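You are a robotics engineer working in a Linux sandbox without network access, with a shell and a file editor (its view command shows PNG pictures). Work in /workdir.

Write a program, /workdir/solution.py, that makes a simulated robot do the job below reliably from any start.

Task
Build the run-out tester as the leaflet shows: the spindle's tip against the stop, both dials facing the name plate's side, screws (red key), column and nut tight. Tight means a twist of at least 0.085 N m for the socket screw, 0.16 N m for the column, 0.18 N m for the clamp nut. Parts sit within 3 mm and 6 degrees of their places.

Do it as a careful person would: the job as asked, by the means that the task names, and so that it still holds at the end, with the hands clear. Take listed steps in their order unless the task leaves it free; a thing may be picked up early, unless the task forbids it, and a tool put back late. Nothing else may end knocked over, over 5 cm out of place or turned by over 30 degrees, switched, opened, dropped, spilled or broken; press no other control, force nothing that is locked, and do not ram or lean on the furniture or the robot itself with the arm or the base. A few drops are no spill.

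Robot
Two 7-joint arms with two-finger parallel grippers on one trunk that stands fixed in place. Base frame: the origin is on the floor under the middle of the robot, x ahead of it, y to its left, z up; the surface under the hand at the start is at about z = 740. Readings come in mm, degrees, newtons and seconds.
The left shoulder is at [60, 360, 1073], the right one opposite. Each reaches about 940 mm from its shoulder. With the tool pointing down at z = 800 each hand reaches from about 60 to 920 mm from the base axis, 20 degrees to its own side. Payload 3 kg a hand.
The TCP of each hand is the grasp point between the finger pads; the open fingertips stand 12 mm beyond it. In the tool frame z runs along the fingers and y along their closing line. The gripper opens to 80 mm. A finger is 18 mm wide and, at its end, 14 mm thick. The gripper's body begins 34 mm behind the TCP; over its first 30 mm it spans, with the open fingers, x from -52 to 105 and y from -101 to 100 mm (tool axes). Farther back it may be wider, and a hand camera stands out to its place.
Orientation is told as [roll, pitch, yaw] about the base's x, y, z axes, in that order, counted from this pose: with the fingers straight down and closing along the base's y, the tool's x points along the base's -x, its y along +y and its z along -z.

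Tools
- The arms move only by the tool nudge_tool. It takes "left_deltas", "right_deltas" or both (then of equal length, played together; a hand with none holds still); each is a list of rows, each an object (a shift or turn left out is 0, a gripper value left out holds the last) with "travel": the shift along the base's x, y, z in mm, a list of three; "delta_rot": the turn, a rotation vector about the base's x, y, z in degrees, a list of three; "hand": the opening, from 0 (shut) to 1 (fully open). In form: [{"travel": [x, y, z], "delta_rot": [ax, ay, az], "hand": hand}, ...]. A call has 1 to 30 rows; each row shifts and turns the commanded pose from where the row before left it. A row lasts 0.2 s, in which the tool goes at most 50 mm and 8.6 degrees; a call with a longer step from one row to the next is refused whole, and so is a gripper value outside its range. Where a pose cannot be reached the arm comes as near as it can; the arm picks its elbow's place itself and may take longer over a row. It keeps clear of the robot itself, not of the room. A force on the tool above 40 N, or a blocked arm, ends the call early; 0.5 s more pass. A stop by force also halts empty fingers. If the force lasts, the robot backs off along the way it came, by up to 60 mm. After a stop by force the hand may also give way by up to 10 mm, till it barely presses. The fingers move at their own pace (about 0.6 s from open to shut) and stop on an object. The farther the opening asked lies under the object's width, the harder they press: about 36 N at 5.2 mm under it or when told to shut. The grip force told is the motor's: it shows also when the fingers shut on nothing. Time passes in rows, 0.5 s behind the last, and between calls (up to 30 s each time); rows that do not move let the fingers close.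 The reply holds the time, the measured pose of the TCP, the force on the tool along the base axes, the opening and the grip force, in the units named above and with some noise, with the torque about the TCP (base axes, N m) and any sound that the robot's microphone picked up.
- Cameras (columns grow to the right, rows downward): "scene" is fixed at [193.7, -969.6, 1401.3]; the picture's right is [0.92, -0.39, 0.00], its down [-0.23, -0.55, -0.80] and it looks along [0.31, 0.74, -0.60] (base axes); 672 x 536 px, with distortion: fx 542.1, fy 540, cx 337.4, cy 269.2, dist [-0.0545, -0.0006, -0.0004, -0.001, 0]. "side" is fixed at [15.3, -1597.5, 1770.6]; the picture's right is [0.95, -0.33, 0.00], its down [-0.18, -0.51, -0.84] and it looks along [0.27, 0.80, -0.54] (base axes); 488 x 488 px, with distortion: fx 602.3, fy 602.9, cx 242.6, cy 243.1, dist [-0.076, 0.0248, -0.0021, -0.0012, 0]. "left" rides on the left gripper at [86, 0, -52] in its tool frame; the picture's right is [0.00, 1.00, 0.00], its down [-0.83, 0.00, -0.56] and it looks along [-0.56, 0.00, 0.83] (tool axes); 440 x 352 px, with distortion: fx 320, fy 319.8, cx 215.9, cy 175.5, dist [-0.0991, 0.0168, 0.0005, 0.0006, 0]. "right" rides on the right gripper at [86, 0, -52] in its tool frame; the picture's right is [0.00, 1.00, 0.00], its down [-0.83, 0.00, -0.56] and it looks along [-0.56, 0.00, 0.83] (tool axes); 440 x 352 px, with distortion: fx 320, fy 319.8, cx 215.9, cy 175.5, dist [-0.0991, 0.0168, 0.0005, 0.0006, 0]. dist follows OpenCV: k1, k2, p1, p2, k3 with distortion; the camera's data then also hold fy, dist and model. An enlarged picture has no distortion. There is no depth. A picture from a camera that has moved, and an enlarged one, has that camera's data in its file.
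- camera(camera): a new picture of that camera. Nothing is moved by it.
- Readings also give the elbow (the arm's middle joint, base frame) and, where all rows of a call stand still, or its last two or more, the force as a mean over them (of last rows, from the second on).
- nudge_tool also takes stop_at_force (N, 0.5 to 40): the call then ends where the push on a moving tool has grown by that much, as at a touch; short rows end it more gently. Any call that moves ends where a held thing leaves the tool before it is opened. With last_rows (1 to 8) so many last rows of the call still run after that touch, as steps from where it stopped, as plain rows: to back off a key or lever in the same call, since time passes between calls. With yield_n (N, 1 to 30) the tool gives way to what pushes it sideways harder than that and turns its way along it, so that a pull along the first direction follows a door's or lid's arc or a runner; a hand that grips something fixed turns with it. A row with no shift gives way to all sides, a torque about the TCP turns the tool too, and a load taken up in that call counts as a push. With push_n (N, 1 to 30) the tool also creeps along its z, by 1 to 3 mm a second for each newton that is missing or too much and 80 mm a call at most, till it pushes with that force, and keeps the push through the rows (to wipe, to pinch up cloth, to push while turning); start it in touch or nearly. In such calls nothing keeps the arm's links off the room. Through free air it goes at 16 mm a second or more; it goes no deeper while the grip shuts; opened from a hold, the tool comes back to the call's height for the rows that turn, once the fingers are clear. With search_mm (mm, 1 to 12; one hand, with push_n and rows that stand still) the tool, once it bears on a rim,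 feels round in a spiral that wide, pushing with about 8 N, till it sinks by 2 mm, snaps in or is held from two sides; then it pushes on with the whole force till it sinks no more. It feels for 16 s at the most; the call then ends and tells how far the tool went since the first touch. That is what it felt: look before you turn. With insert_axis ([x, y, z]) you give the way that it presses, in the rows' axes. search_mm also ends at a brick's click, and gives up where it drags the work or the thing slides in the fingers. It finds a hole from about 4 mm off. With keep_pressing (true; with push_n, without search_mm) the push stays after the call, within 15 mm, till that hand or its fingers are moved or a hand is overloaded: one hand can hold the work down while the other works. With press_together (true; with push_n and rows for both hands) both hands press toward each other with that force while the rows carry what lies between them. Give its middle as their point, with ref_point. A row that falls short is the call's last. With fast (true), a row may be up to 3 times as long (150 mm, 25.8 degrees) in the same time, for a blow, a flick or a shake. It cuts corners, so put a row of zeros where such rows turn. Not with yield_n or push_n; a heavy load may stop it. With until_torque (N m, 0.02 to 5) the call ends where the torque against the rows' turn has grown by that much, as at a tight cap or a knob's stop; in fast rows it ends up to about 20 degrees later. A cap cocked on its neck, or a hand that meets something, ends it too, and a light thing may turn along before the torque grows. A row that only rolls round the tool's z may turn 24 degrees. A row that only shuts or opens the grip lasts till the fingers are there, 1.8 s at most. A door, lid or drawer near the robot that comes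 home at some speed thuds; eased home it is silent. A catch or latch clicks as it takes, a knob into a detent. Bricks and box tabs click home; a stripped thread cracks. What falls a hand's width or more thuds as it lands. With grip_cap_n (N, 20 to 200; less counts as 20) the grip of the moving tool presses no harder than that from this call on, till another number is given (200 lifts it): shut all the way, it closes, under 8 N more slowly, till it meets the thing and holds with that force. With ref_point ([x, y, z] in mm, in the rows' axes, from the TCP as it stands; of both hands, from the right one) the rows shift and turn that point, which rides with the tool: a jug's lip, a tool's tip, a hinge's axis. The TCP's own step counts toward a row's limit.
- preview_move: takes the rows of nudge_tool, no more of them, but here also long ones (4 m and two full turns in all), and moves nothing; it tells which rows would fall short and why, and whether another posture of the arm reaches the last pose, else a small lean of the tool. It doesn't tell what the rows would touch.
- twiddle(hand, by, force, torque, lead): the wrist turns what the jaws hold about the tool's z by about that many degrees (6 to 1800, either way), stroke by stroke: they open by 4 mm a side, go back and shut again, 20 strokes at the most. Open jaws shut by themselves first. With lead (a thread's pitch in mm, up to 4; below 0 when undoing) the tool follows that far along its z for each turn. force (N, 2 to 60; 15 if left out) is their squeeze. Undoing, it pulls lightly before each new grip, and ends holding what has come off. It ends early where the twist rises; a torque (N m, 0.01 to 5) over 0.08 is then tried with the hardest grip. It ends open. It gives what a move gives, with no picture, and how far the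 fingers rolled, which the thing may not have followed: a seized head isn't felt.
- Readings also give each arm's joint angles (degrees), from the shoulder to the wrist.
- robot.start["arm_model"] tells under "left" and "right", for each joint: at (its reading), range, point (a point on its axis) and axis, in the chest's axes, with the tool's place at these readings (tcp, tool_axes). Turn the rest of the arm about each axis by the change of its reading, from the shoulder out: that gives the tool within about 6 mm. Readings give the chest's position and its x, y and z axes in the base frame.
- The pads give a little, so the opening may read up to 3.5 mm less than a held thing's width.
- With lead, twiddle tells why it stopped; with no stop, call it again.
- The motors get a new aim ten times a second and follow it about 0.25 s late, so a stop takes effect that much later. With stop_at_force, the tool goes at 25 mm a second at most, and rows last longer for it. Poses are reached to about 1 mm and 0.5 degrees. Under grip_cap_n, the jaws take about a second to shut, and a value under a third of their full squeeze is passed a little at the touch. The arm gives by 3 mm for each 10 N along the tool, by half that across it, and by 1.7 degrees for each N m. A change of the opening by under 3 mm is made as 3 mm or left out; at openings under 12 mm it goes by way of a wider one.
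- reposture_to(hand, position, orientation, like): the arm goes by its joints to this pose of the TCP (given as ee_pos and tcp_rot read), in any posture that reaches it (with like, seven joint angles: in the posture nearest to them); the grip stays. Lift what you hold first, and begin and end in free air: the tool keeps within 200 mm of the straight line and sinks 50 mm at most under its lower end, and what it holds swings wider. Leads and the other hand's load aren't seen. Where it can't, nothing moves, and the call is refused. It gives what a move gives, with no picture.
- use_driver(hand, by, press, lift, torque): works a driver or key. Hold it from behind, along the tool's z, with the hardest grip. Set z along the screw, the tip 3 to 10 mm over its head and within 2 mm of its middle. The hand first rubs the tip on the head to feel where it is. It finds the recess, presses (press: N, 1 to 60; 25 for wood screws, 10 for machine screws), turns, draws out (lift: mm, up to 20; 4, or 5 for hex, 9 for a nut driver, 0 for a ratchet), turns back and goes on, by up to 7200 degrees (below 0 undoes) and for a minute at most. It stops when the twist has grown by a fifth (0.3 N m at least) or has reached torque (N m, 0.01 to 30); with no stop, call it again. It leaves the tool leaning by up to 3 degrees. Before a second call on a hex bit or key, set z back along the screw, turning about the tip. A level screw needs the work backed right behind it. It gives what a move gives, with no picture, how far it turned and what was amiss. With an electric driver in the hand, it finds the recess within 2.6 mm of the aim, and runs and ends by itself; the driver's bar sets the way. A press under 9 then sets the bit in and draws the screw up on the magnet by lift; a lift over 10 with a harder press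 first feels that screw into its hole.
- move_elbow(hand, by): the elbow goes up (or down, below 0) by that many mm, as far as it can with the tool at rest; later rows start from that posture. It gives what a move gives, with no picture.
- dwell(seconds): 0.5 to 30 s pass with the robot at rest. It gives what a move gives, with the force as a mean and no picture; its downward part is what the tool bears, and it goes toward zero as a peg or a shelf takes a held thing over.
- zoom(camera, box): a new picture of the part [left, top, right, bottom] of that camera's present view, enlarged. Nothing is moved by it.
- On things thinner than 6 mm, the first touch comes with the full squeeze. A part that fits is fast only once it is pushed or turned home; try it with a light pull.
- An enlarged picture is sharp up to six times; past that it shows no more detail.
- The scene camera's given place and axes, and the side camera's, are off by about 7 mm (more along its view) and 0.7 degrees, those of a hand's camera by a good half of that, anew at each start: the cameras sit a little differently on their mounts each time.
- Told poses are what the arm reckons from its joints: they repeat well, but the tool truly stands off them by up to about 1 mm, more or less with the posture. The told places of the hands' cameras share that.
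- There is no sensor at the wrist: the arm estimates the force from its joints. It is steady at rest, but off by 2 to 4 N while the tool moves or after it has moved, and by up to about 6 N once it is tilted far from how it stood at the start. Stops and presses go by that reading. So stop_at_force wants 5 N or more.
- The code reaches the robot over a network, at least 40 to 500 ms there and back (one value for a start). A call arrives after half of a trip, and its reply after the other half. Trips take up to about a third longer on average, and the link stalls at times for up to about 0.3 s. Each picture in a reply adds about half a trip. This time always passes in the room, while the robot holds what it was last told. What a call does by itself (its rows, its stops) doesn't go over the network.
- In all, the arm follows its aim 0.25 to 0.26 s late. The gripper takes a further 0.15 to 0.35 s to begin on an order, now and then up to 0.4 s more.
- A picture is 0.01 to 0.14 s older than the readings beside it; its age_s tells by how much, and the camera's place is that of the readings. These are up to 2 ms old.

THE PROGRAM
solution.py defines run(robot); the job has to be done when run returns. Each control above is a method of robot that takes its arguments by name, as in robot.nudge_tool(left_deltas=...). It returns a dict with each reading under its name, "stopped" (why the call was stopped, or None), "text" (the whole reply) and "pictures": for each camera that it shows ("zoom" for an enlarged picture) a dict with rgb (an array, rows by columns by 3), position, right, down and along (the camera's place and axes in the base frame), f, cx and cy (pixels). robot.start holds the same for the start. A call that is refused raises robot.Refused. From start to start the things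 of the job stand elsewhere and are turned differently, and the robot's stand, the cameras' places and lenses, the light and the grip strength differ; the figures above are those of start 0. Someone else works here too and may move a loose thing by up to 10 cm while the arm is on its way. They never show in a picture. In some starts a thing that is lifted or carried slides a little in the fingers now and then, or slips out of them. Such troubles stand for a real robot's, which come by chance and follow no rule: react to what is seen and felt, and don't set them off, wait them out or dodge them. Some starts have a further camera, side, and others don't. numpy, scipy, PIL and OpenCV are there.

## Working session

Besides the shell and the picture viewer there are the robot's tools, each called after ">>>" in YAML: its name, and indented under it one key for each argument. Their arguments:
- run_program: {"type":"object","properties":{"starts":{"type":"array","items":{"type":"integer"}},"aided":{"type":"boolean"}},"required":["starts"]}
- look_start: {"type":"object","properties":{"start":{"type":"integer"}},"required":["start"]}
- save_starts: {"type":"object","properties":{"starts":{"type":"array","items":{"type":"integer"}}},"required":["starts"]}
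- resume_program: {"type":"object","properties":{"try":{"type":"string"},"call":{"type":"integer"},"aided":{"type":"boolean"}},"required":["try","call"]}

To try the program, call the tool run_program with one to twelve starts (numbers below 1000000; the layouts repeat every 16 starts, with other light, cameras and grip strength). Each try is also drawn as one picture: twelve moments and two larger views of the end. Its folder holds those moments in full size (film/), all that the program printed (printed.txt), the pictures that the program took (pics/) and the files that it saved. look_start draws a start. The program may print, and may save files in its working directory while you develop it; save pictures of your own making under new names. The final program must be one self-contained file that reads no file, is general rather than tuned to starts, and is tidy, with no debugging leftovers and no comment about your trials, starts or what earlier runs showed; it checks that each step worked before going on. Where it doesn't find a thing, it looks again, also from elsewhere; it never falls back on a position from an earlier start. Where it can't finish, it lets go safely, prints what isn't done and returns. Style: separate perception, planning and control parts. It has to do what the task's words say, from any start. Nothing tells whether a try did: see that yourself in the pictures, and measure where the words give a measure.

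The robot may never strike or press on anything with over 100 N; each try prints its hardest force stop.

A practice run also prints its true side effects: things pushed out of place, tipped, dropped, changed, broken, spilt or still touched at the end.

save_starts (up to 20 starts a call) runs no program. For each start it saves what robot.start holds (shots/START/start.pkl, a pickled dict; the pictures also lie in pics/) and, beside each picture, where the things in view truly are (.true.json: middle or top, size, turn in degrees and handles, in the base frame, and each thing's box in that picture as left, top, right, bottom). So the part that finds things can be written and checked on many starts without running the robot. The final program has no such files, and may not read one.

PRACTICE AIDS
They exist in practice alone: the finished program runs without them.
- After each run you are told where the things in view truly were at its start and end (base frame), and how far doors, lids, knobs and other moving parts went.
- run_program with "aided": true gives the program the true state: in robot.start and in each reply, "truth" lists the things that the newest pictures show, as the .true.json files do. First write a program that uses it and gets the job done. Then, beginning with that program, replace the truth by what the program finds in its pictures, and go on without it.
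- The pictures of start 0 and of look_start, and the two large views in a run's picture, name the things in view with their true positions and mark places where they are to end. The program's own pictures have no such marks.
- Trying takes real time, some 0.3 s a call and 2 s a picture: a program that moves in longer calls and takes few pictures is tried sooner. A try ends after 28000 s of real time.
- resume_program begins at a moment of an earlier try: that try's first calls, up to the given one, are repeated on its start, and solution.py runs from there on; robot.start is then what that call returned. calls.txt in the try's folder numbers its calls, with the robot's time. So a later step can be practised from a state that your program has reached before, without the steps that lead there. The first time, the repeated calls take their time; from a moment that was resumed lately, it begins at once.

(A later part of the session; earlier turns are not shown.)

```bash
cd /workdir && cat src/80_looking.py src/35_fit.py
```

```text
# ======================================================================================
# Perception on the move: where the hands look from, and what they look for
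# ======================================================================================

SURE = 0.45     # the least rating at which a part counts as seen from close by
HELD = 0.4      # the least edge score at which a part is taken to be in the hand as expected


def camera_pose(point, distance, yaw, pitch):
    """The tool pose at which its camera looks at a point; at pitch 34 it looks straight down."""
    R = tool_rotation(yaw, pitch)
    return pose(point - R @ apply(CAMERA_IN_TOOL, distance * Z), R)


def ball(centre, radius):
    return centre + radius * directions(24)


class Eyes:
    """Keeps the world up to date by the hands' cameras."""

    def __init__(self, rig, world, mover):
        self.rig, self.world, self.mover = rig, world, mover

    def view(self, arm, points=None):
        """A picture by an arm's camera; with points, enlarged to hold just them."""
        if points is None:
            picture = self.rig.call("camera", camera=arm.side)["pictures"][arm.side]
        else:
            lens = self.rig.robot.start["pictures"][arm.side]
            size = np.array(np.shape(lens["rgb"])[1::-1])
            q = apply(inverse(arm.T @ CAMERA_IN_TOOL @ arm.camera.mount), points)
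            pixels = np.clip(q[:, :2] / np.maximum(q[:, 2:], 20) * lens["f"] + (lens["cx"], lens["cy"]), 0, size)
            half = size / 2 * np.clip(((np.ptp(pixels, axis=0) + 10) / size).max(), 1 / 6, 1)
            middle = np.clip((pixels.min(0) + pixels.max(0)) / 2, half, size - half)
            box = np.rint([*(middle - half), *(middle + half)]).astype(int).tolist()
            picture = self.rig.call("zoom", camera=arm.side, box=box)["pictures"]["zoom"]
        return View(picture, arm.camera, [arm.hand, self.rig.other(arm).hand])

    def arm_for(self, point):
        """The arm that is to look at a point: an empty one on that side. The other gets out of its way."""
        arm = min(self.rig.arms, key=lambda each: 1000 * bool(each.load) + abs(point[1] - 300 * each.sign)
                  + 0.25 * np.linalg.norm(each.T[:3, 3] - point))
        self.mover.park(self.rig.other(arm))
        return arm

    def go_and_see(self, arm, points, distance, earlier=(), but=(), pitches=(0, 17, -20, -35)):
        """Takes the camera to where it sees most of some points, and from another side than the earlier views."""
        centre, room, options = points.mean(0), self.mover.room(arm), []
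        things = [thing for thing in self.world.things(*but) if np.linalg.norm(thing.centre - centre) < thing.shape.radius + 200]
        for yaw, pitch, far in itertools.product(range(0, 360, 30), pitches, (1, 1.3)):
            T = camera_pose(centre, far * distance, yaw, pitch)
            if arm.chain.cramped(T):
                continue
            eye = apply(T, CAMERA_IN_TOOL[:3, 3])
            hidden = np.any([thing.shape.hides(apply(inverse(thing.T), points), apply(inverse(thing.T), eye), 1.0)
                             for thing in things], axis=0)
            novelty = min([angle_between(eye - centre, view.eye - centre) for view in earlier] + [50])
            options.append((3 * np.mean(hidden) - novelty / 25 + gap(arm.T, T)[1] / 220 + 2 * far - min(pitch, 0) / 25, T))
        tried = []
        for cost, T in sorted(options, key=lambda option: option[0]):
            if len(tried) < 6 and self.mover.clearance(room, arm, T) >= BERTH:
                q = room.posture(arm.chain, T)
                tried += [] if q is None else [(cost + arm.chain.strain(q), T)]
        for _, T in sorted(tried, key=lambda option: option[0]):
            with contextlib.suppress(Failure):
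                return self.mover.travel(arm, T)
        raise Failure("a place cannot be looked at")

    def views_of(self, arm, points, distance, count, enlarged=False, but=()):
        views = []
        for _ in range(count):
            self.go_and_see(arm, points, distance, views, but)
            views.append(self.view(arm, points if enlarged else None))
        return views

    def overview(self, arm, point, distance, pitch=34):
        """A wide picture of a point, as nearly from above, or at that pitch, as the arm's reach allows."""
        goals = [camera_pose(np.array(point, float), distance, 0, pitch - less) for less in (0, 10, 20, 30)]
        easy = [T for T in goals if any(arm.chain.strain(arm.chain.postures(T)[:1]) < 1)]
        self.mover.travel(arm, (easy + goals[-1:])[0])
        return self.view(arm)

    # ---- the first look round

    def survey(self):
        """Finds the boards, the base and the things behind them, and learns how the cameras sit."""
        world, arms = self.world, self.rig.arms
        views = [self.overview(arm, (520, 290 * arm.sign, TABLE_Z), 520) for arm in arms]
        for view in views:
            view.camera.balance(view.rgb)
        views += [self.overview(arm, (770, 300 * arm.sign, TABLE_Z), 600, pitch=2) for arm in arms]
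        self.find_boards(views)
        self.find_scenery(views)
        self.find_base(views)
        close = []
        for board in world.boards:
            arm = self.arm_for(board.centre)
            close.append([self.overview(arm, board.T[:3, 3], 420)])
            for _ in range(2):
                self.go_and_see(arm, apply(board.T, rectangle((-80, 80), (-80, 80), 60)), 380, close[-1], pitches=(6,))
                close[-1].append(self.view(arm))
        for arm in arms[::1 if arm is arms[0] else -1]:
            self.mover.park(self.rig.other(arm))
            views += self.views_of(arm, apply(world.base.T, rectangle((-80, 80), (-60, 60), 1)), 260, 3)
        self.calibrate(views + close[0] + close[1])
        for board in world.boards:
            missing = [part for part in world.parts if HOME[part.kind] is board.kind]
            near = lambda points: world.on_bench(points) & (board.shape.distance(apply(inverse(board.T), points)) < 110)
            self.find(missing, min(close, key=lambda three: np.linalg.norm(three[0].eye - board.centre)), near)

    def find_boards(self, views):
        for x in (400, 640, None):
            boards = []
            for _ in range(2):
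                boards += filter(None, [find_fixture(VEE_BOARD, views, BOARD_Z, np.arange(0, 180, 2.5), boards)])
            if len(boards) == 2:
                self.world.boards = boards
                return
            if x:
                views += [self.overview(arm, (x, 260 * arm.sign, TABLE_Z), 560) for arm in self.rig.arms]
        raise Failure("the boards with the parts were not found")

    def find_scenery(self, views):
        boards = self.world.boards
        leaflet = find_fixture(LEAFLET, views, TABLE_Z, np.arange(-125, -54, 2.5), boards)
        cloth = find_cloth(views, min(board.centre[0] for board in boards) + 60)
        self.world.scenery = list(filter(None, (leaflet, cloth)))

    def find_base(self, views):
        between = np.mean([board.T[:3, 3] for board in self.world.boards], axis=0)
        for shift in ((0, 0, 0), (80, 0, 0), (-80, 0, 0), (0, 150, 0), (0, -150, 0)):
            views.append(self.overview(self.arm_for(between + shift), between + shift, 480))
            base = find_fixture(BASE, views[-1:], BASE_Z, np.arange(0, 180, 3), self.world.boards)
            if base and base.score > 1.3 and views[-1].inside(views[-1].project(base.T[:3, 3]), 70):
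                self.world.base.T = base.T
                return
        raise Failure("the base was not found")

    def calibrate(self, views):
        """Fits the base, the boards and the cameras' mounts to all views together."""
        world = self.world
        for reaches in ((10, 7, 5, 4, 3), (4, 3, 2, 1.5, 1.2)):
            things = [world.base] + world.boards
            priors = [lying_flat(pose((*thing.T[:2, 3], z), thing.T[:3, :3]))
                      for thing, z in zip(things, (BASE_Z, BOARD_Z, BOARD_Z))]
            fit(things, views, reaches, things, priors, [arm.camera for arm in self.rig.arms], stride=2)
            world.base.T = identify([world.base], [BASE], views)[0].T
            world.boards = identify(world.boards, [VEE_BOARD, GAUGE_BOARD], views)
        for thing in world.scenery:
            if thing.kind is LEAFLET:
                fit([thing], views, (10, 6, 4, 2), world.things(), [lying_flat(thing.T)])

    # ---- loose parts

    def evidence(self, views, *but):
        fixtures = [thing for thing in self.world.fixtures if thing.kind.colour != SOFT]
        return Evidence(views, fixtures, self.world.known(*but))

    def find(self, missing, views, allowed):
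        evidence = self.evidence(views)
        evidence.find(missing, allowed, self.world.holders)
        for part in missing:
            if part.T is not None:
                self.world.set_down(part)
        return evidence

    def confirm(self, part, point=None):
        """Looks closely at a part, or for it at a point; tells whether it is there. Its neighbours are fitted too."""
        world, kind = self.world, part.kind
        point = part.centre if point is None else point
        arm, views = self.arm_for(point), []
        target = ball(point, 0.4 * kind.shape.radius) if part.T is None else apply(part.T, some(kind.shape.spots[0], 40))
        for count in (2, 3):
            while len(views) < count:
                self.go_and_see(arm, target, 210 + 0.4 * kind.shape.radius, views, (part,))
                views.append(self.view(arm, ball(point, kind.shape.radius + 22)))
            evidence = self.evidence(views, part)
            rated = [] if part.T is None else [evidence.polish(kind, *evidence.settle(kind, part.T))]
            rated += [(score + 0.15, T) for score, T in (evidence.settle(kind, T, True) for T in world.holders(kind)
                                                         if np.linalg.norm(apply(T, kind.shape.centre) - point) < 15)]
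            if not rated or rated[0][0] < SURE + 0.15:
                near = lambda points: np.linalg.norm(points - point, axis=1) < kind.shape.radius + 25
                rated += evidence.search(kind, near, most=2)
            score, T = max(rated, key=lambda entry: entry[0], default=(0, None))
            if score > SURE + 0.1 or score < FOUND - 0.1:
                break
        if score < SURE - 0.1:
            return False
        part.T, part.score = T, score
        near = [other for other in world.loose() if other.T is not None and other is not self.rig.other(arm).load
                and np.linalg.norm(other.centre - point) < kind.shape.radius + other.shape.radius + 15]
        fit(near, views, (2, 1.2, 0.8), world.things(), [Prior(other.T, (1.5,) * 3, (3,) * 3) for other in near])
        for other in near:
            world.set_down(other)
        return True

    def locate(self, part):
        """Makes sure where a part is; if it is not where it was, searches round there and then everywhere."""
        world = self.world
        if part.T is not None and self.confirm(part):
            return
        spots = [] if part.T is None else [(np.array([*part.centre[:2], BOARD_Z]), 340)]
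        part.T, looked_at = None, []
        fixtures = sorted(world.boards + [world.base], key=lambda thing: (thing.kind is not HOME[part.kind], thing.kind is not BASE))
        for thing in fixtures:
            spots += [(thing.T[:3, 3], 380)] + [(p, 270) for p in apply(thing.T, rectangle((-95, 95), (-100, 100), 0))]
        for centre, distance in spots:
            with contextlib.suppress(Failure):
                views = self.views_of(self.arm_for(centre), centre + rectangle((-60, 60), (-60, 60), 25), distance, 3)
                self.forget_moved(views)
                missing = [part] + [other for other in world.loose() if other.T is None and other is not part]
                evidence = self.find(missing, views, world.on_bench)
                if part.T is not None and self.confirm(part):
                    return
                part.T = None
                for point in evidence.places(part.kind, world.on_bench, 3):
                    if all(np.linalg.norm(point - other) > 15 for other in looked_at):
                        looked_at.append(point)
                        if self.confirm(part, point):
                            return
        raise Failure(f"the {part.kind.name} was not found")

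    def forget_moved(self, views):
        """Drops the poses of loose parts that these views would show but do not."""
        for part in self.world.loose():
            if part.T is not None and all(part is not arm.load for arm in self.rig.arms):
                evidence = self.evidence(views, part)
                if evidence.rate(part)[1] > 1.5 and evidence.settle(part.kind, part.T, True)[0] < FOUND - 0.15:
                    part.T = None

    def sight(self, arm, part):
        """Fits a part to one more look, from where the hand is about to take it."""
        views = [self.view(arm, ball(part.centre, part.shape.radius + 10))]
        seen, others = Thing(part.kind, part.T), self.world.things(part)
        fit([seen], views, (4, 2.5, 1.5, 0.8), others, [Prior(part.T, (0.8,) * 3, (1.2,) * 3)])
        distance, angle = unlike(part.kind, seen.T, part.T)
        score, share = self.evidence(views, part).rate(seen, True)
        if share > 0.25 and (distance > 4 or angle > 8 or score < FOUND - 0.1):
            raise Failure(f"the {part.kind.name} is not where it was")
        part.T, part.score = (seen.T if share > 0.25 else part.T), score

    # ---- parts in the hand, and where they go

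    def in_hand(self, arm, views=None):
        """Fits the part that a hand holds; it may have slid or turned between the pads."""
        part, others, axes = arm.load, self.world.things(arm.load), arm.T[:3, :3]
        views = views or [self.view(arm, ball(part.centre, part.shape.radius + 6))]

        def attempt(dx, dz, angle, doubt):
            thing = Thing(part.kind, arm.T @ pose((dx, 0, dz), turn(Y, angle)) @ arm.hold)
            prior = Prior(thing.T, (0.8 * doubt, 0.2, 0.6 * doubt), (0.3, 1.5 * doubt, 0.3), axes, arm.T[:3, 3])
            fit([thing], views, (3, 2, 1.2, 0.7), others, [prior])
            return edge_score(thing, views, others)[0] - 0.01 * np.hypot(dx, dz) - 0.003 * abs(angle) - 0.02 * doubt, thing.T

        rated = [attempt(0, 0, 0, 1), attempt(0, 0, 0, 3)]
        if max(score for score, _ in rated) < HELD:
            rated += [attempt(*start, 3) for start in itertools.product((0, -5, 5), (0, 5), (0, -8, 8, -18, 18))]
        part.score, T = max(rated, key=lambda entry: entry[0])
        arm.holds(part, T)

    def refit(self, fixture, views):
        """Fits the base or a board to some close views."""
        world = self.world
        seen, others = Thing(fixture.kind, fixture.T), world.things(fixture)
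        fit([seen], views, (4, 2.5, 1.5, 0.8), others, [Prior(seen.T, (1.5, 1.5, 0.5), (0.15, 0.15, 0.6))])
        fixture.score = edge_score(seen, views, others)[0]
        if fixture.score < 0.2:
            raise Failure(f"the {fixture.kind.name} is not where it was")
        world.move(fixture, seen.T)

    def offset(self, things, views, point):
        """How far some built-in things stand off their places, near a point."""
        seen = [Thing(thing.kind, thing.T) for thing in things]
        fit(seen, views, (2, 1.2, 0.7), self.world.things(*things) + seen,
            [Prior(thing.T, (0.8, 0.8, 0.3), (0.6,) * 3) for thing in things])
        shifts = [apply(new.T @ inverse(old.T), point) - point for new, old in zip(seen, things)]
        return np.mean(shifts, axis=0) * (1, 1, 0)

    def line_up(self, arm, fixture, goal, mates):
        """Looks at a held part and at its goal in a fixture's frame; returns the pose that the part is to take."""
        part = arm.load
        corners = apply(part.T, part.shape.corners)
        foot = corners[corners[:, 2] < corners[:, 2].min() + 3].mean(0) - HOVER * Z
        views = [self.view(arm), self.view(arm, np.vstack([corners, ball(foot, 22)]))]
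        self.in_hand(arm, views)
        self.refit(fixture, views)
        G = shifted(fixture.T @ goal, self.offset(mates, views, foot) if mates else 0)
        return pose(G[:3, 3], aligning(part.T[:3, 2], G[:3, 2]) @ part.T[:3, :3]) if part.kind.round else G

    def finds_at(self, arm, part, T):
        """Whether a part that the hand has just let go of stands at a pose."""
        part.T = T
        views = [self.view(arm, ball(part.centre, part.shape.radius + 8))]
        seen, others = Thing(part.kind, T), self.world.things(part)
        fit([seen], views, (3, 2, 1.2), others, [Prior(T, (1.0,) * 3, (2.0,) * 3)])
        part.score, share = edge_score(seen, views, others)
        distance, angle = unlike(part.kind, seen.T, T)
        return share < 0.2 or (part.score > 0.22 and distance < 3 and angle < 6)
# ======================================================================================
# Perception: the fit of a thing's edges to pictures
# ======================================================================================

class Matches:
    """The picture edges that lie within reach (mm) of a thing's edge points in one view."""

    def __init__(self, view, thing, reach, others=(), stride=1):
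        self.view, self.thing, T = view, thing, thing.T
        local, tangents = thing.shape.outline(apply(inverse(T), view.eye), stride)
        points = apply(T, local)
        seen = view.sees(points, others, thing)
        self.local, points, tangents = local[seen], points[seen], tangents[seen] @ T[:3, :3].T
        self.count, self.share = len(points), seen.mean() if len(seen) else 0.0
        if self.count < 4:
            return
        self.scale = view.scale(points.mean(0))
        self.reach = max(2.0, reach * self.scale)
        self.pixels = view.project(points)
        self.normals = unit(view.project(points + 0.1 * tangents) - self.pixels)[:, ::-1] * (1, -1)
        step = max(1.0, self.reach / 8, self.scale / 4)
        steps = int(np.ceil(self.reach / step)) + 1
        strength, across = view.contrast(self.pixels, self.normals, steps, step)
        before, middle, after = strength[:, :-2], strength[:, 1:-1], strength[:, 2:]
        fine = 0.5 * (before - after) / np.minimum(before - 2 * middle + after, -1e-6)
        self.offsets = (np.arange(1 - steps, steps) + np.clip(fine, -0.5, 0.5)) * step
        self.quality = ((middle >= before) & (middle > after)) * edge_quality(middle, across[:, 1:-1])

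    def residuals(self, T):
        """For each point: the way to the likeliest edge in pixels, and the weight of that edge."""
        moved = np.sum((self.view.project(apply(T, self.local)) - self.pixels) * self.normals, axis=1)
        ways = self.offsets - moved[:, None]
        weights = self.quality / (1 + (ways / (0.6 * self.reach)) ** 2) ** 2
        best = weights.argmax(axis=1)[:, None]
        return np.take_along_axis(ways, best, 1)[:, 0], np.take_along_axis(weights, best, 1)[:, 0]

    def jacobian(self, T, about):
        """How the points move along their normals with a small shift and turn about a point."""
        points = apply(T, self.local)
        q = (points - self.view.eye) @ self.view.T[:3, :3]
        n = self.normals * self.view.f / q[:, 2:]
        g = np.column_stack([n, -np.sum(n * q[:, :2], axis=1) / q[:, 2]]) @ self.view.T[:3, :3].T
        return np.hstack([g, np.cross(points - about, g)])

    @property
    def trust(self):
        """The weight of one pixel of residual: neighbouring points err together, and so do the models."""
        return 0.25 / (0.4 ** 2 + (0.15 * self.scale) ** 2 + (0.12 * self.reach) ** 2)


@dataclass
class Prior:
    """A belief that a pose is near T: the doubts (mm, degrees) along and about the axes R, at the point held."""
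    T: np.ndarray
    shift: tuple = (50, 50, 50)
    turn: tuple = (90, 90, 90)
    R: np.ndarray = field(default_factory=lambda: np.eye(3))
    held: np.ndarray = None

    def pull(self, T, pivot):
        """The stiffness, and the pull back to the belief, for a pose that turns about its own point pivot."""
        held = pivot if self.held is None else apply(inverse(self.T), self.held)
        H, lever = np.zeros((6, 6)), np.eye(6)
        H[:3, :3] = self.R / np.square(self.shift) @ self.R.T
        H[3:, 3:] = self.R / np.radians(self.turn) ** 2 @ self.R.T
        lever[:3, 3:] = np.cross(T[:3, :3] @ (held - pivot), np.eye(3))
        back = np.concatenate([apply(self.T, held) - apply(T, held), np.radians(rotvec(self.T[:3, :3] @ T[:3, :3].T))])
        return lever.T @ H @ lever, lever.T @ H @ back


def lying_flat(T):
    return Prior(T, (50, 50, 0.4), (0.05, 0.05, 90))


def fit(things, views, reaches, others=(), priors=None, cameras=(), stride=1):
    """Moves things, and the mounts of the cameras named, until their edges match the views."""
    priors = priors or [Prior(thing.T) for thing in things]
    size = 6 * (len(things) + len(cameras))
    block = lambda i: slice(6 * i, 6 * i + 6)
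    for reach in reaches:
        matches = [(i, Matches(view, thing, reach, others, stride)) for i, thing in enumerate(things) for view in views]
        matches += [(None, Matches(view, view.hands[0], min(reach, 0.6 * reach + 0.1, 5)))
                    for view in views if view.camera in cameras]
        for _ in range(3):
            H, g = np.zeros((size, size)), np.zeros(size)
            for i, m in matches:
                if m.count >= 4:
                    T, J = m.thing.T, np.zeros((m.count, size))
                    if i is not None:
                        J[:, block(i)] = m.jacobian(T, m.thing.centre)
                    if m.view.camera in cameras:
                        J[:, block(len(things) + cameras.index(m.view.camera))] = \
                            -m.jacobian(T, m.view.eye) @ np.kron(np.eye(2), m.view.T[:3, :3])
                    ways, weights = m.residuals(T)
                    weights = weights * m.trust * (1.0 if i is None else stride)
                    H += J.T @ (J * weights[:, None])
                    g += J.T @ (weights * ways)
            pulls = [prior.pull(thing.T, thing.shape.centre) for thing, prior in zip(things, priors)]
            pulls += [Prior(np.eye(4), (5, 5, 5), (0.5, 0.5, 0.5)).pull(camera.mount, 0 * Z) for camera in cameras]
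            for i, (stiffness, pull) in enumerate(pulls):
                H[block(i), block(i)] += stiffness + np.diag([0.05] * 3 + [10.0] * 3)
                g[block(i)] += pull
            steps = np.linalg.solve(H, g).reshape(-1, 6)
            for thing, step in zip(things, steps):
                thing.T = twisted(thing.T, step, thing.centre)
            for camera, step in zip(cameras, steps[len(things):]):
                camera.mount = camera.mount @ twisted(np.eye(4), step, 0 * Z)
            for view in views if cameras else ():
                view.place()


def edge_score(thing, views, others=(), stride=1):
    """From 0 to 1: how well the edges that should show do show; and how many views' worth of them that is."""
    matches = [m for m in (Matches(view, thing, 1.2, others, stride) for view in views) if m.count >= 4]
    shares = [m.share for m in matches]
    return sum(m.share * m.residuals(thing.T)[1].mean() for m in matches) / max(sum(shares), 1e-9), sum(shares)
```

```bash
cd /workdir && cat dev/dry.py dev/debug.py dev/x_exp.py dev/lib.py dev/rv.py dev/build.py; cat /tmp/x.py
```

```text
"""Dry robot: kinematics only; perception is taken as right."""
import sys,time,types,os,traceback; sys.path.insert(0,'/workdir/dev'); from lib import *
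S=load(); import sol; from sol import *
KINDS={k.name:k for k in PARTS+(BASE,VEE_BOARD,GAUGE_BOARD)}
VERB=int(os.environ.get('V',0))
class Dry:
    class Refused(Exception): pass
    def __init__(s,n):
        s.start=dict(survey(n)['start']); 
        if 'pictures' not in s.start or 'left' not in s.start['pictures']: s.start['pictures']={}
        s.arms=None; s.t=0; s.calls=0; s.pics=0; s.repost=0; s.bad=[]
        for side in SIDES:
            T=pose(s.start[side+'_ee_pos'],DOWN); s.start['pictures'][side]=dict(position=apply(T,CAMERA_IN_TOOL[:3,3]))
        s.a={side:Arm(side,s.start) for side in SIDES}; s.meet=None
    def reply(s,stopped=None,text=''):
        r=dict(stopped=stopped,text=text,t=s.t); s.calls+=1
        for side,a in s.a.items():
            r.update({side+'_ee_pos':a.T[:3,3],side+'_tcp_rot':Rotation.from_matrix(a.T[:3,:3]@DOWN).as_euler('xyz',degrees=True),side+'_joint angles':a.joints,side+'_contact_force':[0,0,0],side+'_wrist_torque':[0,0,0],side+'_grip_width':a.width,side+'_mean force':[0,0,0]})
        return r
    def nudge_tool(s,ref_point=None,**k):
        side='left' if 'left_deltas' in k else 'right'; a=s.a[side]
        assert len(k[side+'_deltas'])<=30
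        for row in k[side+'_deltas']:
            rv=np.array(row.get('delta_rot',[0,0,0.])); assert np.linalg.norm(row.get('travel',0))<=50.001 and (np.linalg.norm(rv)<=8.6 or np.linalg.norm(np.cross(rv,a.T[:3,2]))<.3 and np.linalg.norm(rv)<=24),row
            a.T=pose(a.T[:3,3]+row.get('travel',0),Rotation.from_rotvec(rv,degrees=True).as_matrix()@a.T[:3,:3]); s.t+=.2
            (a.joints,),(left,)=a.chain.follow(a.joints[None],a.T,5)
            if left>3: s.bad.append(f'short {left:.0f}')
            if 'hand' in row: a.width=80*row['hand'] or s.meet or 0.
        s.t+=.8; return s.reply()
    def preview_move(s,**k): s.calls+=1; return dict(text='every row is in reach')
    def reposture_to(s,hand,position,orientation,like):
        a=s.a[hand]; p0=a.T[:3,3]; a.T=pose(position,Rotation.from_euler('xyz',orientation,degrees=True).as_matrix()@DOWN); q=a.chain.follow(np.array([like]),a.T,8)[0][0]; s.t+=.9+max(np.abs(q-a.joints).max()/40,np.linalg.norm(p0-position)/300); a.joints=q; s.repost+=1; return s.reply()
def world_of(n):
    th,mo=pickle.load(open(f'/workdir/data/fix{n}.pkl','rb')); th=[Thing(KINDS[k],T) for k,T in th]
    w=World(); w.base=th[0]; w.boards=th[1:3]; w.parts=th[3:]
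    for p in w.parts:
        if p.T is not None: w.set_down(p)
    return w
def _view(s,arm,points=None): s.rig.robot.pics+=1; return types.SimpleNamespace(eye=apply(arm.T,CAMERA_IN_TOOL[:3,3]))
def _confirm(s,part,point=None):
    arm=s.arm_for(part.centre); s.views_of(arm,apply(part.T,some(part.shape.spots[0],40)),210+.4*part.shape.radius,2,but=(part,)); s.world.set_down(part); return True
Eyes.view=_view; Eyes.confirm=_confirm; Eyes.sight=lambda s,a,p:None; Eyes.in_hand=lambda s,a,v=None:None; Eyes.refit=lambda s,f,v:None
Eyes.offset=lambda s,t,v,p:0
def _fa(s,a,p,T): p.T=T; return True
Eyes.finds_at=_fa
_ci=Handler.close_in
def ci(s,part,c,T): s.rig.robot.meet=c.grasp.width; return _ci(s,part,c,T)
Handler.close_in=ci
def d(c): return f"{c.arm.side[0]} w{c.grasp.width:.0f} o{c.opening:.0f} lean{angle_between(c.T[:3,2],-Z):.0f} c{c.cost:.1f}"
def pl(p): return 'None' if p is None else f"{p.cost:.1f} {d(p.take)} | {d(p.put)}"+(f" HO lean{angle_between(p.give.T[:3,2],-Z):.0f}" if p.give else '')
NOTES=[]
def wrap(cls,name,after):
    f=getattr(cls,name)
    def g(s,*a,**k):
        t=time.time(); r=f(s,*a,**k); after(r,time.time()-t,*a); return r
    setattr(cls,name,g)
wrap(Planner,'plan',lambda r,t,part,*a: (VERB or r is None or r.cost>float(os.environ.get('C',6))) and NOTES.append(f'plan {part.kind.name} tilt{angle_between(part.T[:3,2],Z):.0f} {t:.0f}s '+pl(r)))
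wrap(Planner,'aside',lambda r,t,part,*a: NOTES.append(f'aside {part.kind.name} {t:.0f}s '+pl(r)+(' rough' if r and r.take.grasp.rough else '')))
wrap(Planner,'pass_on',lambda r,t,*a: NOTES.append('pass_on '+pl(r)))
SEATS=[Seat(VEE,pose((x,VEE_Y,-5)),5) for x in POCKET_XS]+[Seat(SCREW,pose((x,SCREW_Y,-11.6)),9.4,6.6) for x in POCKET_XS]+[
 Seat(ROD,pose((*ROD_XY,-14)),14),Seat(STOP,pose((*STOP_XY,-14)),14),Seat(SPINDLE,pose((-64,VEE_Y,27.66),frame(X,Z)),6),
 Seat(COLUMN,pose((*COLUMN_XY,0)),0,12.5),Seat(SLEEVE,pose((*COLUMN_XY,12)),82),Seat(ARM,pose((*COLUMN_XY,62)),32),Seat(WASHER,pose((*COLUMN_XY,74)),20),Seat(NUT,pose((*COLUMN_XY,82)),0,12),
 Seat(DIAL,pose((-29,VEE_Y,100)),42),Seat(DIAL,pose((17,VEE_Y,100)),42)]
def setup(n):
    robot=Dry(n); rig=Rig(robot); w=world_of(n); mover=Mover(rig,w); eyes=Eyes(rig,w,mover); h=Handler(rig,w,mover,eyes); return robot,rig,w,mover,eyes,h,Fitter(rig,w,mover,eyes,h)
if __name__=='__main__':
  for n in map(int,sys.argv[1:]):
    robot,rig,w,mover,eyes,h,f=setup(n); t0=time.time(); print('== layout',n,flush=True)
    for seat in SEATS:
        ps=[p for p in w.loose(seat.kind) if p.T is not None]
        if not ps: print('  missing',seat.kind.name); continue
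        part=ps[0]
        for k in range(3):
            try: f.release(f.put_in(part,seat,seat.kind in (COLUMN,NUT)),seat); break
            except Failure as e: NOTES.append(f'FAIL {seat.kind.name}: {e} @'+'>'.join(x.name for x in traceback.extract_tb(e.__traceback__)[2:] if x.name not in ('g','ci')))
        else:
            for a in rig.arms: a.holds(None)
            w.built.append(part)
        part.T=w.base.T@seat.T
        for x in NOTES+robot.bad[:1]: print('  ',x,flush=True)
        NOTES.clear(); robot.bad.clear()
    print(f'   sim {robot.t:.0f}s calls {robot.calls} pics {robot.pics} repost {robot.repost} cpu {time.time()-t0:.0f}',flush=True)
# ---- development only
import pickle, time, traceback, resource
_KINDS={k.name:k for k in PARTS+(BASE,VEE_BOARD,GAUGE_BOARD,LEAFLET)}
_LOG=open('log.txt','w'); _N=[0]; _T=[0.0]; _VIEWS=[]
def log(*a):
    print(f'[{_N[0]} t{_T[0]:.0f} c{time.process_time():.0f}]',*a,file=_LOG,flush=True)
def _fmt(T): return f'{T[:3,3].round(1).tolist()} z{T[:3,2].round(2).tolist()} yaw{heading(T[:3,0]):.0f}'
_call=Rig.call
def _logged_call(self,tool,**k):
    try: r=_call(self,tool,**k)
    except Failure as f:
        _N[0]+=1; log('REFUSED',f); raise
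    _N[0]+=1; _T[0]=r.get('t',_T[0])
    txt=' | '.join(l for l in r['text'].split('\n') if l and not l.startswith(('left_','right_','chest','t:')) and 'joints allow' not in l).replace('the commanded pose now lies on the row\'s line, as far along as the tool got','').replace('the force on the tool changed by as much as was asked','FORCE').replace('the commanded pose is now the measured one','')
    opts={a:b for a,b in k.items() if not a.endswith('deltas')}
    if tool in('camera','zoom') or 'every row is in reach' in txt: return r
    side=k.get('hand') or ('left' if 'left_deltas' in k else 'right'); a=self.arms[side=='right']
    if tool=='reposture_to': opts={}
    if r.get('stopped') or set(opts)-{'stop_at_force'} or tool not in('nudge_tool','reposture_to') or txt or np.linalg.norm(a.force)>7:
        log('   ',tool,side[0],len(k.get(side+'_deltas',[])),opts,'F',a.force.round(1).tolist(),'Tz',a.torque[2],'w',a.width,'z',a.T[2,3].round(1),'yaw',round(heading(-a.T[:3,0])),'::',txt[:600])
    return r
Rig.call=_logged_call
def _things(w): return [(t.kind.name if t.kind.colour!=SOFT else t.shape.corners,t.T) for t in w.fixtures+w.parts]
_view=Eyes.view
def _logged_view(self,arm,points=None):
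    v=_view(self,arm,points)
    pic=dict(rgb=cv2.imencode('.png',v.rgb)[1],position=v.told[:3,3],right=v.told[:3,0],down=v.told[:3,1],along=v.told[:3,2],f=v.f[0],fy=v.f[1],cx=v.c[0],cy=v.c[1],dist=v.dist)
    with open('views.pkl','ab') as f: pickle.dump(dict(n=_N[0],pic=pic,side=arm.side,place=arm.camera.place,mount=arm.camera.mount,bench=arm.camera.bench,hands=[(a.width,a.T) for a in self.rig.arms],things=_things(self.world),nb=len(self.world.boards)),f)
    return v
Eyes.view=_logged_view
def _wrap(cls,name,after=None,before=None):
    f=getattr(cls,name)
    def g(self,*a,**k):
        if before: before(self,*a,**k)
        try: r=f(self,*a,**k)
        except Failure as e:
            log('  !',name,e); raise
        if after: after(self,r,*a,**k)
        return r
    setattr(cls,name,g)
_wrap(Eyes,'confirm',lambda s,r,part,point=None: log('confirm',part.kind.name,r,f'{part.score:.2f}',None if point is None else point.round(),part.T is not None and _fmt(pose(part.centre,part.T[:3,:3]))))
_wrap(Eyes,'find_base',lambda s,r,v: log('base',_fmt(s.world.base.T),[(t.kind.name,round(float(t.score),2),t.T[:2,3].round().tolist(),round(heading(t.T[:3,0]))) for t in s.world.boards+s.world.scenery]))
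_wrap(Eyes,'survey',lambda s,r: log('survey',_fmt(s.world.base.T),[(p.kind.name[:6],round(float(p.score),2)) for p in s.world.parts],'MB',resource.getrusage(0).ru_maxrss//1000))
_wrap(Mover,'travel')
def save_state(rig,world,tag,**extra):
    log('STATE',tag)
    idx=lambda p: None if p is None else world.parts.index(p)
    pickle.dump(dict(n=_N[0],start=dict(rig.robot.start),things=_things(world),built=[idx(p) for p in world.built],
        places=[a.camera.place for a in rig.arms],arms=[(a.camera.mount,a.camera.bench,idx(a.load),a.hold,a.aim,a.pinch) for a in rig.arms],extra=extra),open(f'state_{_N[0]}.pkl','wb'))
def _thing(k,T): return Thing(_KINDS[k] if isinstance(k,str) else Kind('rag',Shape(8,SOFT).solid(k),SOFT),T)
def load_world(d):
    th=[_thing(*t) for t in d['things']]; w=World(); n=len(w.parts); nb=d.get('nb',2)
    w.base,w.boards,w.scenery,w.parts=th[0],th[1:1+nb],th[1+nb:-n],th[-n:]; w.built=[w.parts[i] for i in d.get('built',[])]
    return w
def load_state(robot,path):
    d=pickle.load(open(path,'rb')); now=robot.start; _N[0]=d['n']
    class Proxy:
        start={**d['start'],**{k:v for k,v in now.items() if k not in('pictures','arm_model')}}
        def __getattr__(s,n): return getattr(robot,n)
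    rig=Rig(Proxy()); w=load_world(d)
    for a,(m,b,l,h,aim,a.pinch) in zip(rig.arms,d['arms']):
        a.camera.mount,a.camera.bench,a.load,a.hold,a.aim=m,b,None if l is None else w.parts[l],h,aim
    for a,pl in zip(rig.arms,d.get('places',[CAMERA_IN_TOOL[:3,3]]*2)): a.camera.place=pl
    return rig,w,d['extra']
def _c(c): return f"{c.arm.side[0]} w{c.grasp.width:.0f} o{c.opening:.0f} lean{angle_between(c.T[:3,2],-Z):.0f} c{c.cost:.1f} G{c.grasp.T[:3,3].round().tolist()}"
def _pl(pl): return 'None' if pl is None else f'{pl.cost:.1f} {_c(pl.take)} | {_c(pl.put)}'+(f' | HO lean{angle_between(pl.give.T[:3,2],-Z):.0f} {pl.give.T[:3,3].round()}' if pl.give else '')
_wrap(Planner,'plan',lambda s,r,part,*a,**k: log('plan',part.kind.name,_pl(r)))
_wrap(Planner,'aside',lambda s,r,part,*a,**k: log('aside',part.kind.name,_pl(r)))
_B={}
_wrap(Eyes,'sight',lambda s,r,arm,part: log('sight',f'{part.score:.2f}',arm.T[:3,:3].T.dot(part.centre-apply(_B['T'],part.shape.centre)).round(1),np.round(unlike(part.kind,part.T,_B['T'])[1],1)),lambda s,arm,part:_B.update(T=part.T))
_wrap(Eyes,'in_hand',lambda s,r,arm,v=None: log('in_hand',f'{arm.load.score:.2f}',apply(arm.hold@inverse(_B['h']),0*Z).round(1).tolist(),rotvec(arm.hold[:3,:3]@_B['h'][:3,:3].T).round(1)),lambda s,arm,v=None:_B.update(h=arm.hold))
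_wrap(Eyes,'refit',lambda s,r,f,v: log('refit',f'{f.score:.2f}',(f.T-_B['b'])[:3,3].round(1),rotvec(f.T[:3,:3]@_B['b'][:3,:3].T).round(2)),lambda s,f,v:_B.update(b=f.T))
_wrap(Eyes,'finds_at',lambda s,r,arm,part,T: log('finds_at',part.kind.name,r,f'{part.score:.2f}'))
_wrap(Fitter,'lower',lambda s,r,c,*a,**k: log('lowered',(c.arm.T-c.T)[:3,3].round(1),rotvec(c.arm.T[:3,:3]@c.T[:3,:3].T).round(1),'F',c.arm.force.round(1)))
_wrap(Planner,'pass_on',lambda s,r,arm,*a,**k: log('pass_on',_pl(r)))
np.set_printoptions(suppress=True)
_wrap(Eyes,'offset',lambda s,r,th,v,p: th and log('offset',r.round(2)))
_wrap(Handler,'close_in',lambda s,r,part,c,T: log('gripped w',c.arm.width,'missed',apply(inverse(c.arm.T),T[:3,3]).round(1),'F',c.arm.force.round(1)))
def run(robot):
    rig,world=Rig(robot),World(); mover=Mover(rig,world); eyes=Eyes(rig,world,mover); h=Handler(rig,world,mover,eyes); f=Fitter(rig,world,mover,eyes,h)
    def attempt(step):
        for k in range(3):
            try: return step()
            except Failure as e:
                log('FAIL',e)
                for a in rig.arms:
                    if a.load:
                        with contextlib.suppress(Failure): h.check_hold(a)
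        raise Failure('gave up')
    def pickpart(kind): return next((a.load for a in rig.arms if a.load and a.load.kind is kind),None) or min(world.loose(kind),key=lambda p:p.T is None)
    def put(seat):
        log('=====',seat.kind.name)
        attempt(lambda: f.release(f.put_in(pickpart(seat.kind),seat),seat))
    def vee(seat):
        c=f.bring(pickpart(VEE),world.base,[seat.T],5); f.tip_in(c); log('tipped',(c.arm.T-c.T)[:3,3].round(1),rotvec(c.arm.T[:3,:3]@c.T[:3,:3].T).round(1))
        if c.arm.T[2,3]-c.T[2,3]>2: mover.slide(c.arm,shifted(c.T,15*Z)); raise Failure('not in')
        f.release(c,seat)
    def A():
        for x in POCKET_XS: attempt(lambda: vee(Seat(VEE,pose((x,VEE_Y,-5)),5)))
        seats=[Seat(SCREW,pose((x,SCREW_Y,-11.6)),9.4,6.6,(VEE,)) for x in POCKET_XS]
        for s in seats: put(s)
        key=world.loose(KEY)[0]; s=seats[0]
        c=attempt(lambda: f.bring(key,world.base,[pose((POCKET_XS[0],SCREW_Y,17),turn(Z,a)) for a in range(0,360,30)],0,[s.part],True)); arm=c.arm
        mover.settle(arm,shifted(c.T,6*Z)); log('hold',arm.hold[:3,3],arm.hold[:3,2]); save_state(rig,world,'key over screw',side=arm.side)
        for k in range(2):
            rig.work('use_driver',arm,by=3600,press=10,lift=5,torque=0.2); eyes.view(arm,ball(s.part.centre,25))
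    def B():
        put(Seat(ROD,pose((*ROD_XY,-14)),14)); put(Seat(STOP,pose((*STOP_XY,-14)),14))
        s=Seat(COLUMN,pose((*COLUMN_XY,0)),0,12.5); col=world.loose(COLUMN)[0]
        c=attempt(lambda: f.bring(col,world.base,same_poses(COLUMN,s.loose),0,(),True)); arm=c.arm
        mover.settle(arm,shifted(c.T,4*Z)); log('hold',arm.hold[:3,3],arm.hold[:3,2]); save_state(rig,world,'column over hole',side=arm.side)
        mover.slide(arm,shifted(arm.aim,-12*Z),1.5,8.0); log('left',arm.T[2,3]-c.T[2,3])
        rig.work('twiddle',arm,by=90,force=20,torque=0.3,lead=1.5); eyes.view(arm)
        rig.work('twiddle',arm,by=360,force=20,torque=0.3,lead=1.5); eyes.view(arm)
    try:
        eyes.survey(); save_state(rig,world,'surveyed')
        A() if abs(world.base.T[0,3]-561)+abs(world.base.T[1,3]+5)<6 else B()
    except Exception: log(traceback.format_exc())
    log('end MB',resource.getrusage(0).ru_maxrss//1000)
import sys, glob, pickle, json, numpy as np, cv2
def load(upto='99'):
    src=''.join(open(f).read()+'\n\n' for f in sorted(glob.glob('/workdir/src/*.py')) if f.split('/')[-1][:2]<=upto)
    open('/tmp/_sol.py','w').write(src)
    g={'__name__':'sol'}
    import types; m=types.ModuleType('sol'); sys.modules['sol']=m
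    exec(compile(src,'/tmp/_sol.py','exec'),m.__dict__)
    return m
def draw(view,things,k=2,others=(),crop=None,size=300):
    import sol
    im=view.rgb; off=np.zeros(2)
    if crop is not None:
        c=view.project(crop[0]); h=crop[1]*view.scale(crop[0]); k=size/(2*h); off=c-h
        im=cv2.warpAffine(im,np.array([[k,0,-k*off[0]],[0,k,-k*off[1]]]),(size,size),flags=cv2.INTER_CUBIC)
    else: im=cv2.resize(im,None,fx=k,fy=k,interpolation=cv2.INTER_CUBIC); off=np.array([.5/k-.5]*2)
    im=im.copy()
    cols=[(255,0,0),(0,255,0),(0,255,255),(255,0,255),(255,255,0)]
    for i,t in enumerate(things):
        if t.T is None: continue
        p,_=t.shape.outline(sol.apply(sol.inverse(t.T),view.eye)); p=sol.apply(t.T,p)
        for q in view.project(p[view.sees(p,[o for o in others if o is not t])]):
            q=(q-off)*k; cv2.circle(im,(int(q[0]*16),int(q[1]*16)),10,cols[i%5],-1,cv2.LINE_AA,4)
    return im
def grid(ims,cols,out='/tmp/m.png'):
    H=max(i.shape[0] for i in ims);W=max(i.shape[1] for i in ims)
    M=np.zeros((H*((len(ims)+cols-1)//cols),W*cols,3),np.uint8)
    for k,i in enumerate(ims): M[H*(k//cols):H*(k//cols)+i.shape[0],W*(k%cols):W*(k%cols)+i.shape[1]]=i
    cv2.imwrite(out,M[:,:,::-1])
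def survey(n):
    f=glob.glob(f'/workdir/runs/00[78]_start{16+n}/log.pkl')[0]
    return pickle.load(open(f,'rb'))
def truth(n):
    out=[]
    for f in sorted(glob.glob(f'/workdir/shots/{n%16}/pics/*.true.json')):
        for t in json.load(open(f))['things']:
            if not any(t['name']==o['name'] and t['centre']==o['centre'] for o in out): out.append(t)
    return out
"""Replay helpers for views.pkl of a run."""
import sys,time; sys.path.insert(0,'/workdir/dev'); from lib import *
S=load(); from sol import *
KINDS={k.name:k for k in PARTS+(BASE,VEE_BOARD,GAUGE_BOARD,LEAFLET)}
def records(run):
    out=[]; f=open(glob.glob(f'/workdir/runs/{run}/views.pkl')[0],'rb')
    while True:
        try: out.append(pickle.load(f))
        except EOFError: return out
def _thing(k,T): return Thing(KINDS[k] if isinstance(k,str) else Kind('rag',Shape(8,SOFT).solid(k),SOFT),T)
def world_of(d):
    th=[_thing(*t) for t in d['things']]; w=World(); n=len(w.parts); nb=d.get('nb',2)
    w.base,w.boards,w.scenery,w.parts=th[0],th[1:1+nb],th[1+nb:-n],th[-n:]; w.built=[w.parts[i] for i in d.get('built',[])]
    return w
def view_of(d,cam=None):
    c=cam or Camera(d.get('place',CAMERA_IN_TOOL[:3,3]))
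    if not cam: c.mount,c.bench=d['mount'],d['bench']
    v=View({**d['pic'],'rgb':cv2.imdecode(d['pic']['rgb'],1)},c,[Thing(hand_kind(round(w)),T) for w,T in d['hands'][::1 if d['side']=='left' else -1]]); v.n=d['n']; v.side=d['side']
    return v
def between(R,a,b): return [d for d in R if a<=d['n']<=b]
def evid(w,views,*but): return Evidence(views,[t for t in w.fixtures if t.kind.colour!=SOFT],w.known(*but))
def part(w,name,i=0): return [p for p in w.parts if p.kind.name.startswith(name)][i]
if __name__=='__main__':
    ims=[]
    for spec in sys.argv[1:]:   # run:a:b[:name[:i]]
        run,a,b,*nm=spec.split(':'); 
        for d in between(records(run),int(a),int(b)):
            w=world_of(d); v=view_of(d); th=[t for t in w.things() if t.kind.colour!=SOFT]
            if nm and nm[0]=='raw': im=v.rgb.copy()
            else: im=draw(v,[part(w,nm[0],int(nm[1]) if nm[1:] else 0)] if nm else th,1,th)
            cv2.putText(im,f"{run[-2:]}:{d['n']}",(3,14),0,0.5,(255,255,0)); ims.append(im)
    grid(ims,min(3,len(ims)) if len(ims)!=4 else 2)
import sys, glob
files=sorted(glob.glob('/workdir/src/*.py'))
src='\n\n'.join(open(f).read().rstrip('\n')+'\n' for f in files)
for extra in sys.argv[1:]: src+='\n\n'+open(extra).read()
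open('/workdir/solution.py','w').write(src)
compile(src,'solution.py','exec'); print(len(src.splitlines()),'lines')
def run(robot):
    rig,world,ex=load_state(robot,'/workdir/runs/019_start6/state_187.pkl'); mover=Mover(rig,world); eyes=Eyes(rig,world,mover)
    arm=rig.arms[ex['side']=='right']; arm.aim=arm.T; key=arm.load; key.T=arm.T@arm.hold
    screw=[p for p in world.built if p.kind is SCREW][0]
    def truth():
        r=rig.call('camera',camera=arm.side); t=r['truth']; t=t['things'] if isinstance(t,dict) else t
        log('TRUE',[(x['name'][:4],x['centre'],x['yaw'],x['tilt']) for x in t if x['name'][:6] in('socket','red te','tester')])
    def again(tq,by=3600):
        eyes.in_hand(arm); log('tip',apply(inverse(world.base.T),key.T[:3,3]).round(1),'lean',round(angle_between(key.T[:3,2],Z),1))
        G=pose(apply(world.base.T,(POCKET_XS[0],SCREW_Y,10.4+6)),aligning(key.T[:3,2],Z)@key.T[:3,:3])
        mover.slide(arm,shifted(arm.aim,6*Z)); mover.settle(arm,G@inverse(arm.hold))
        r=rig.work('use_driver',arm,by=by,press=10,lift=5,torque=tq); log({k:v for k,v in r.items() if not k.startswith(('left','right','chest','text','pictures','truth'))}); truth()
    truth()
    for tq in (0.15,0.15,0.25,0.4,0.8): again(tq)
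```

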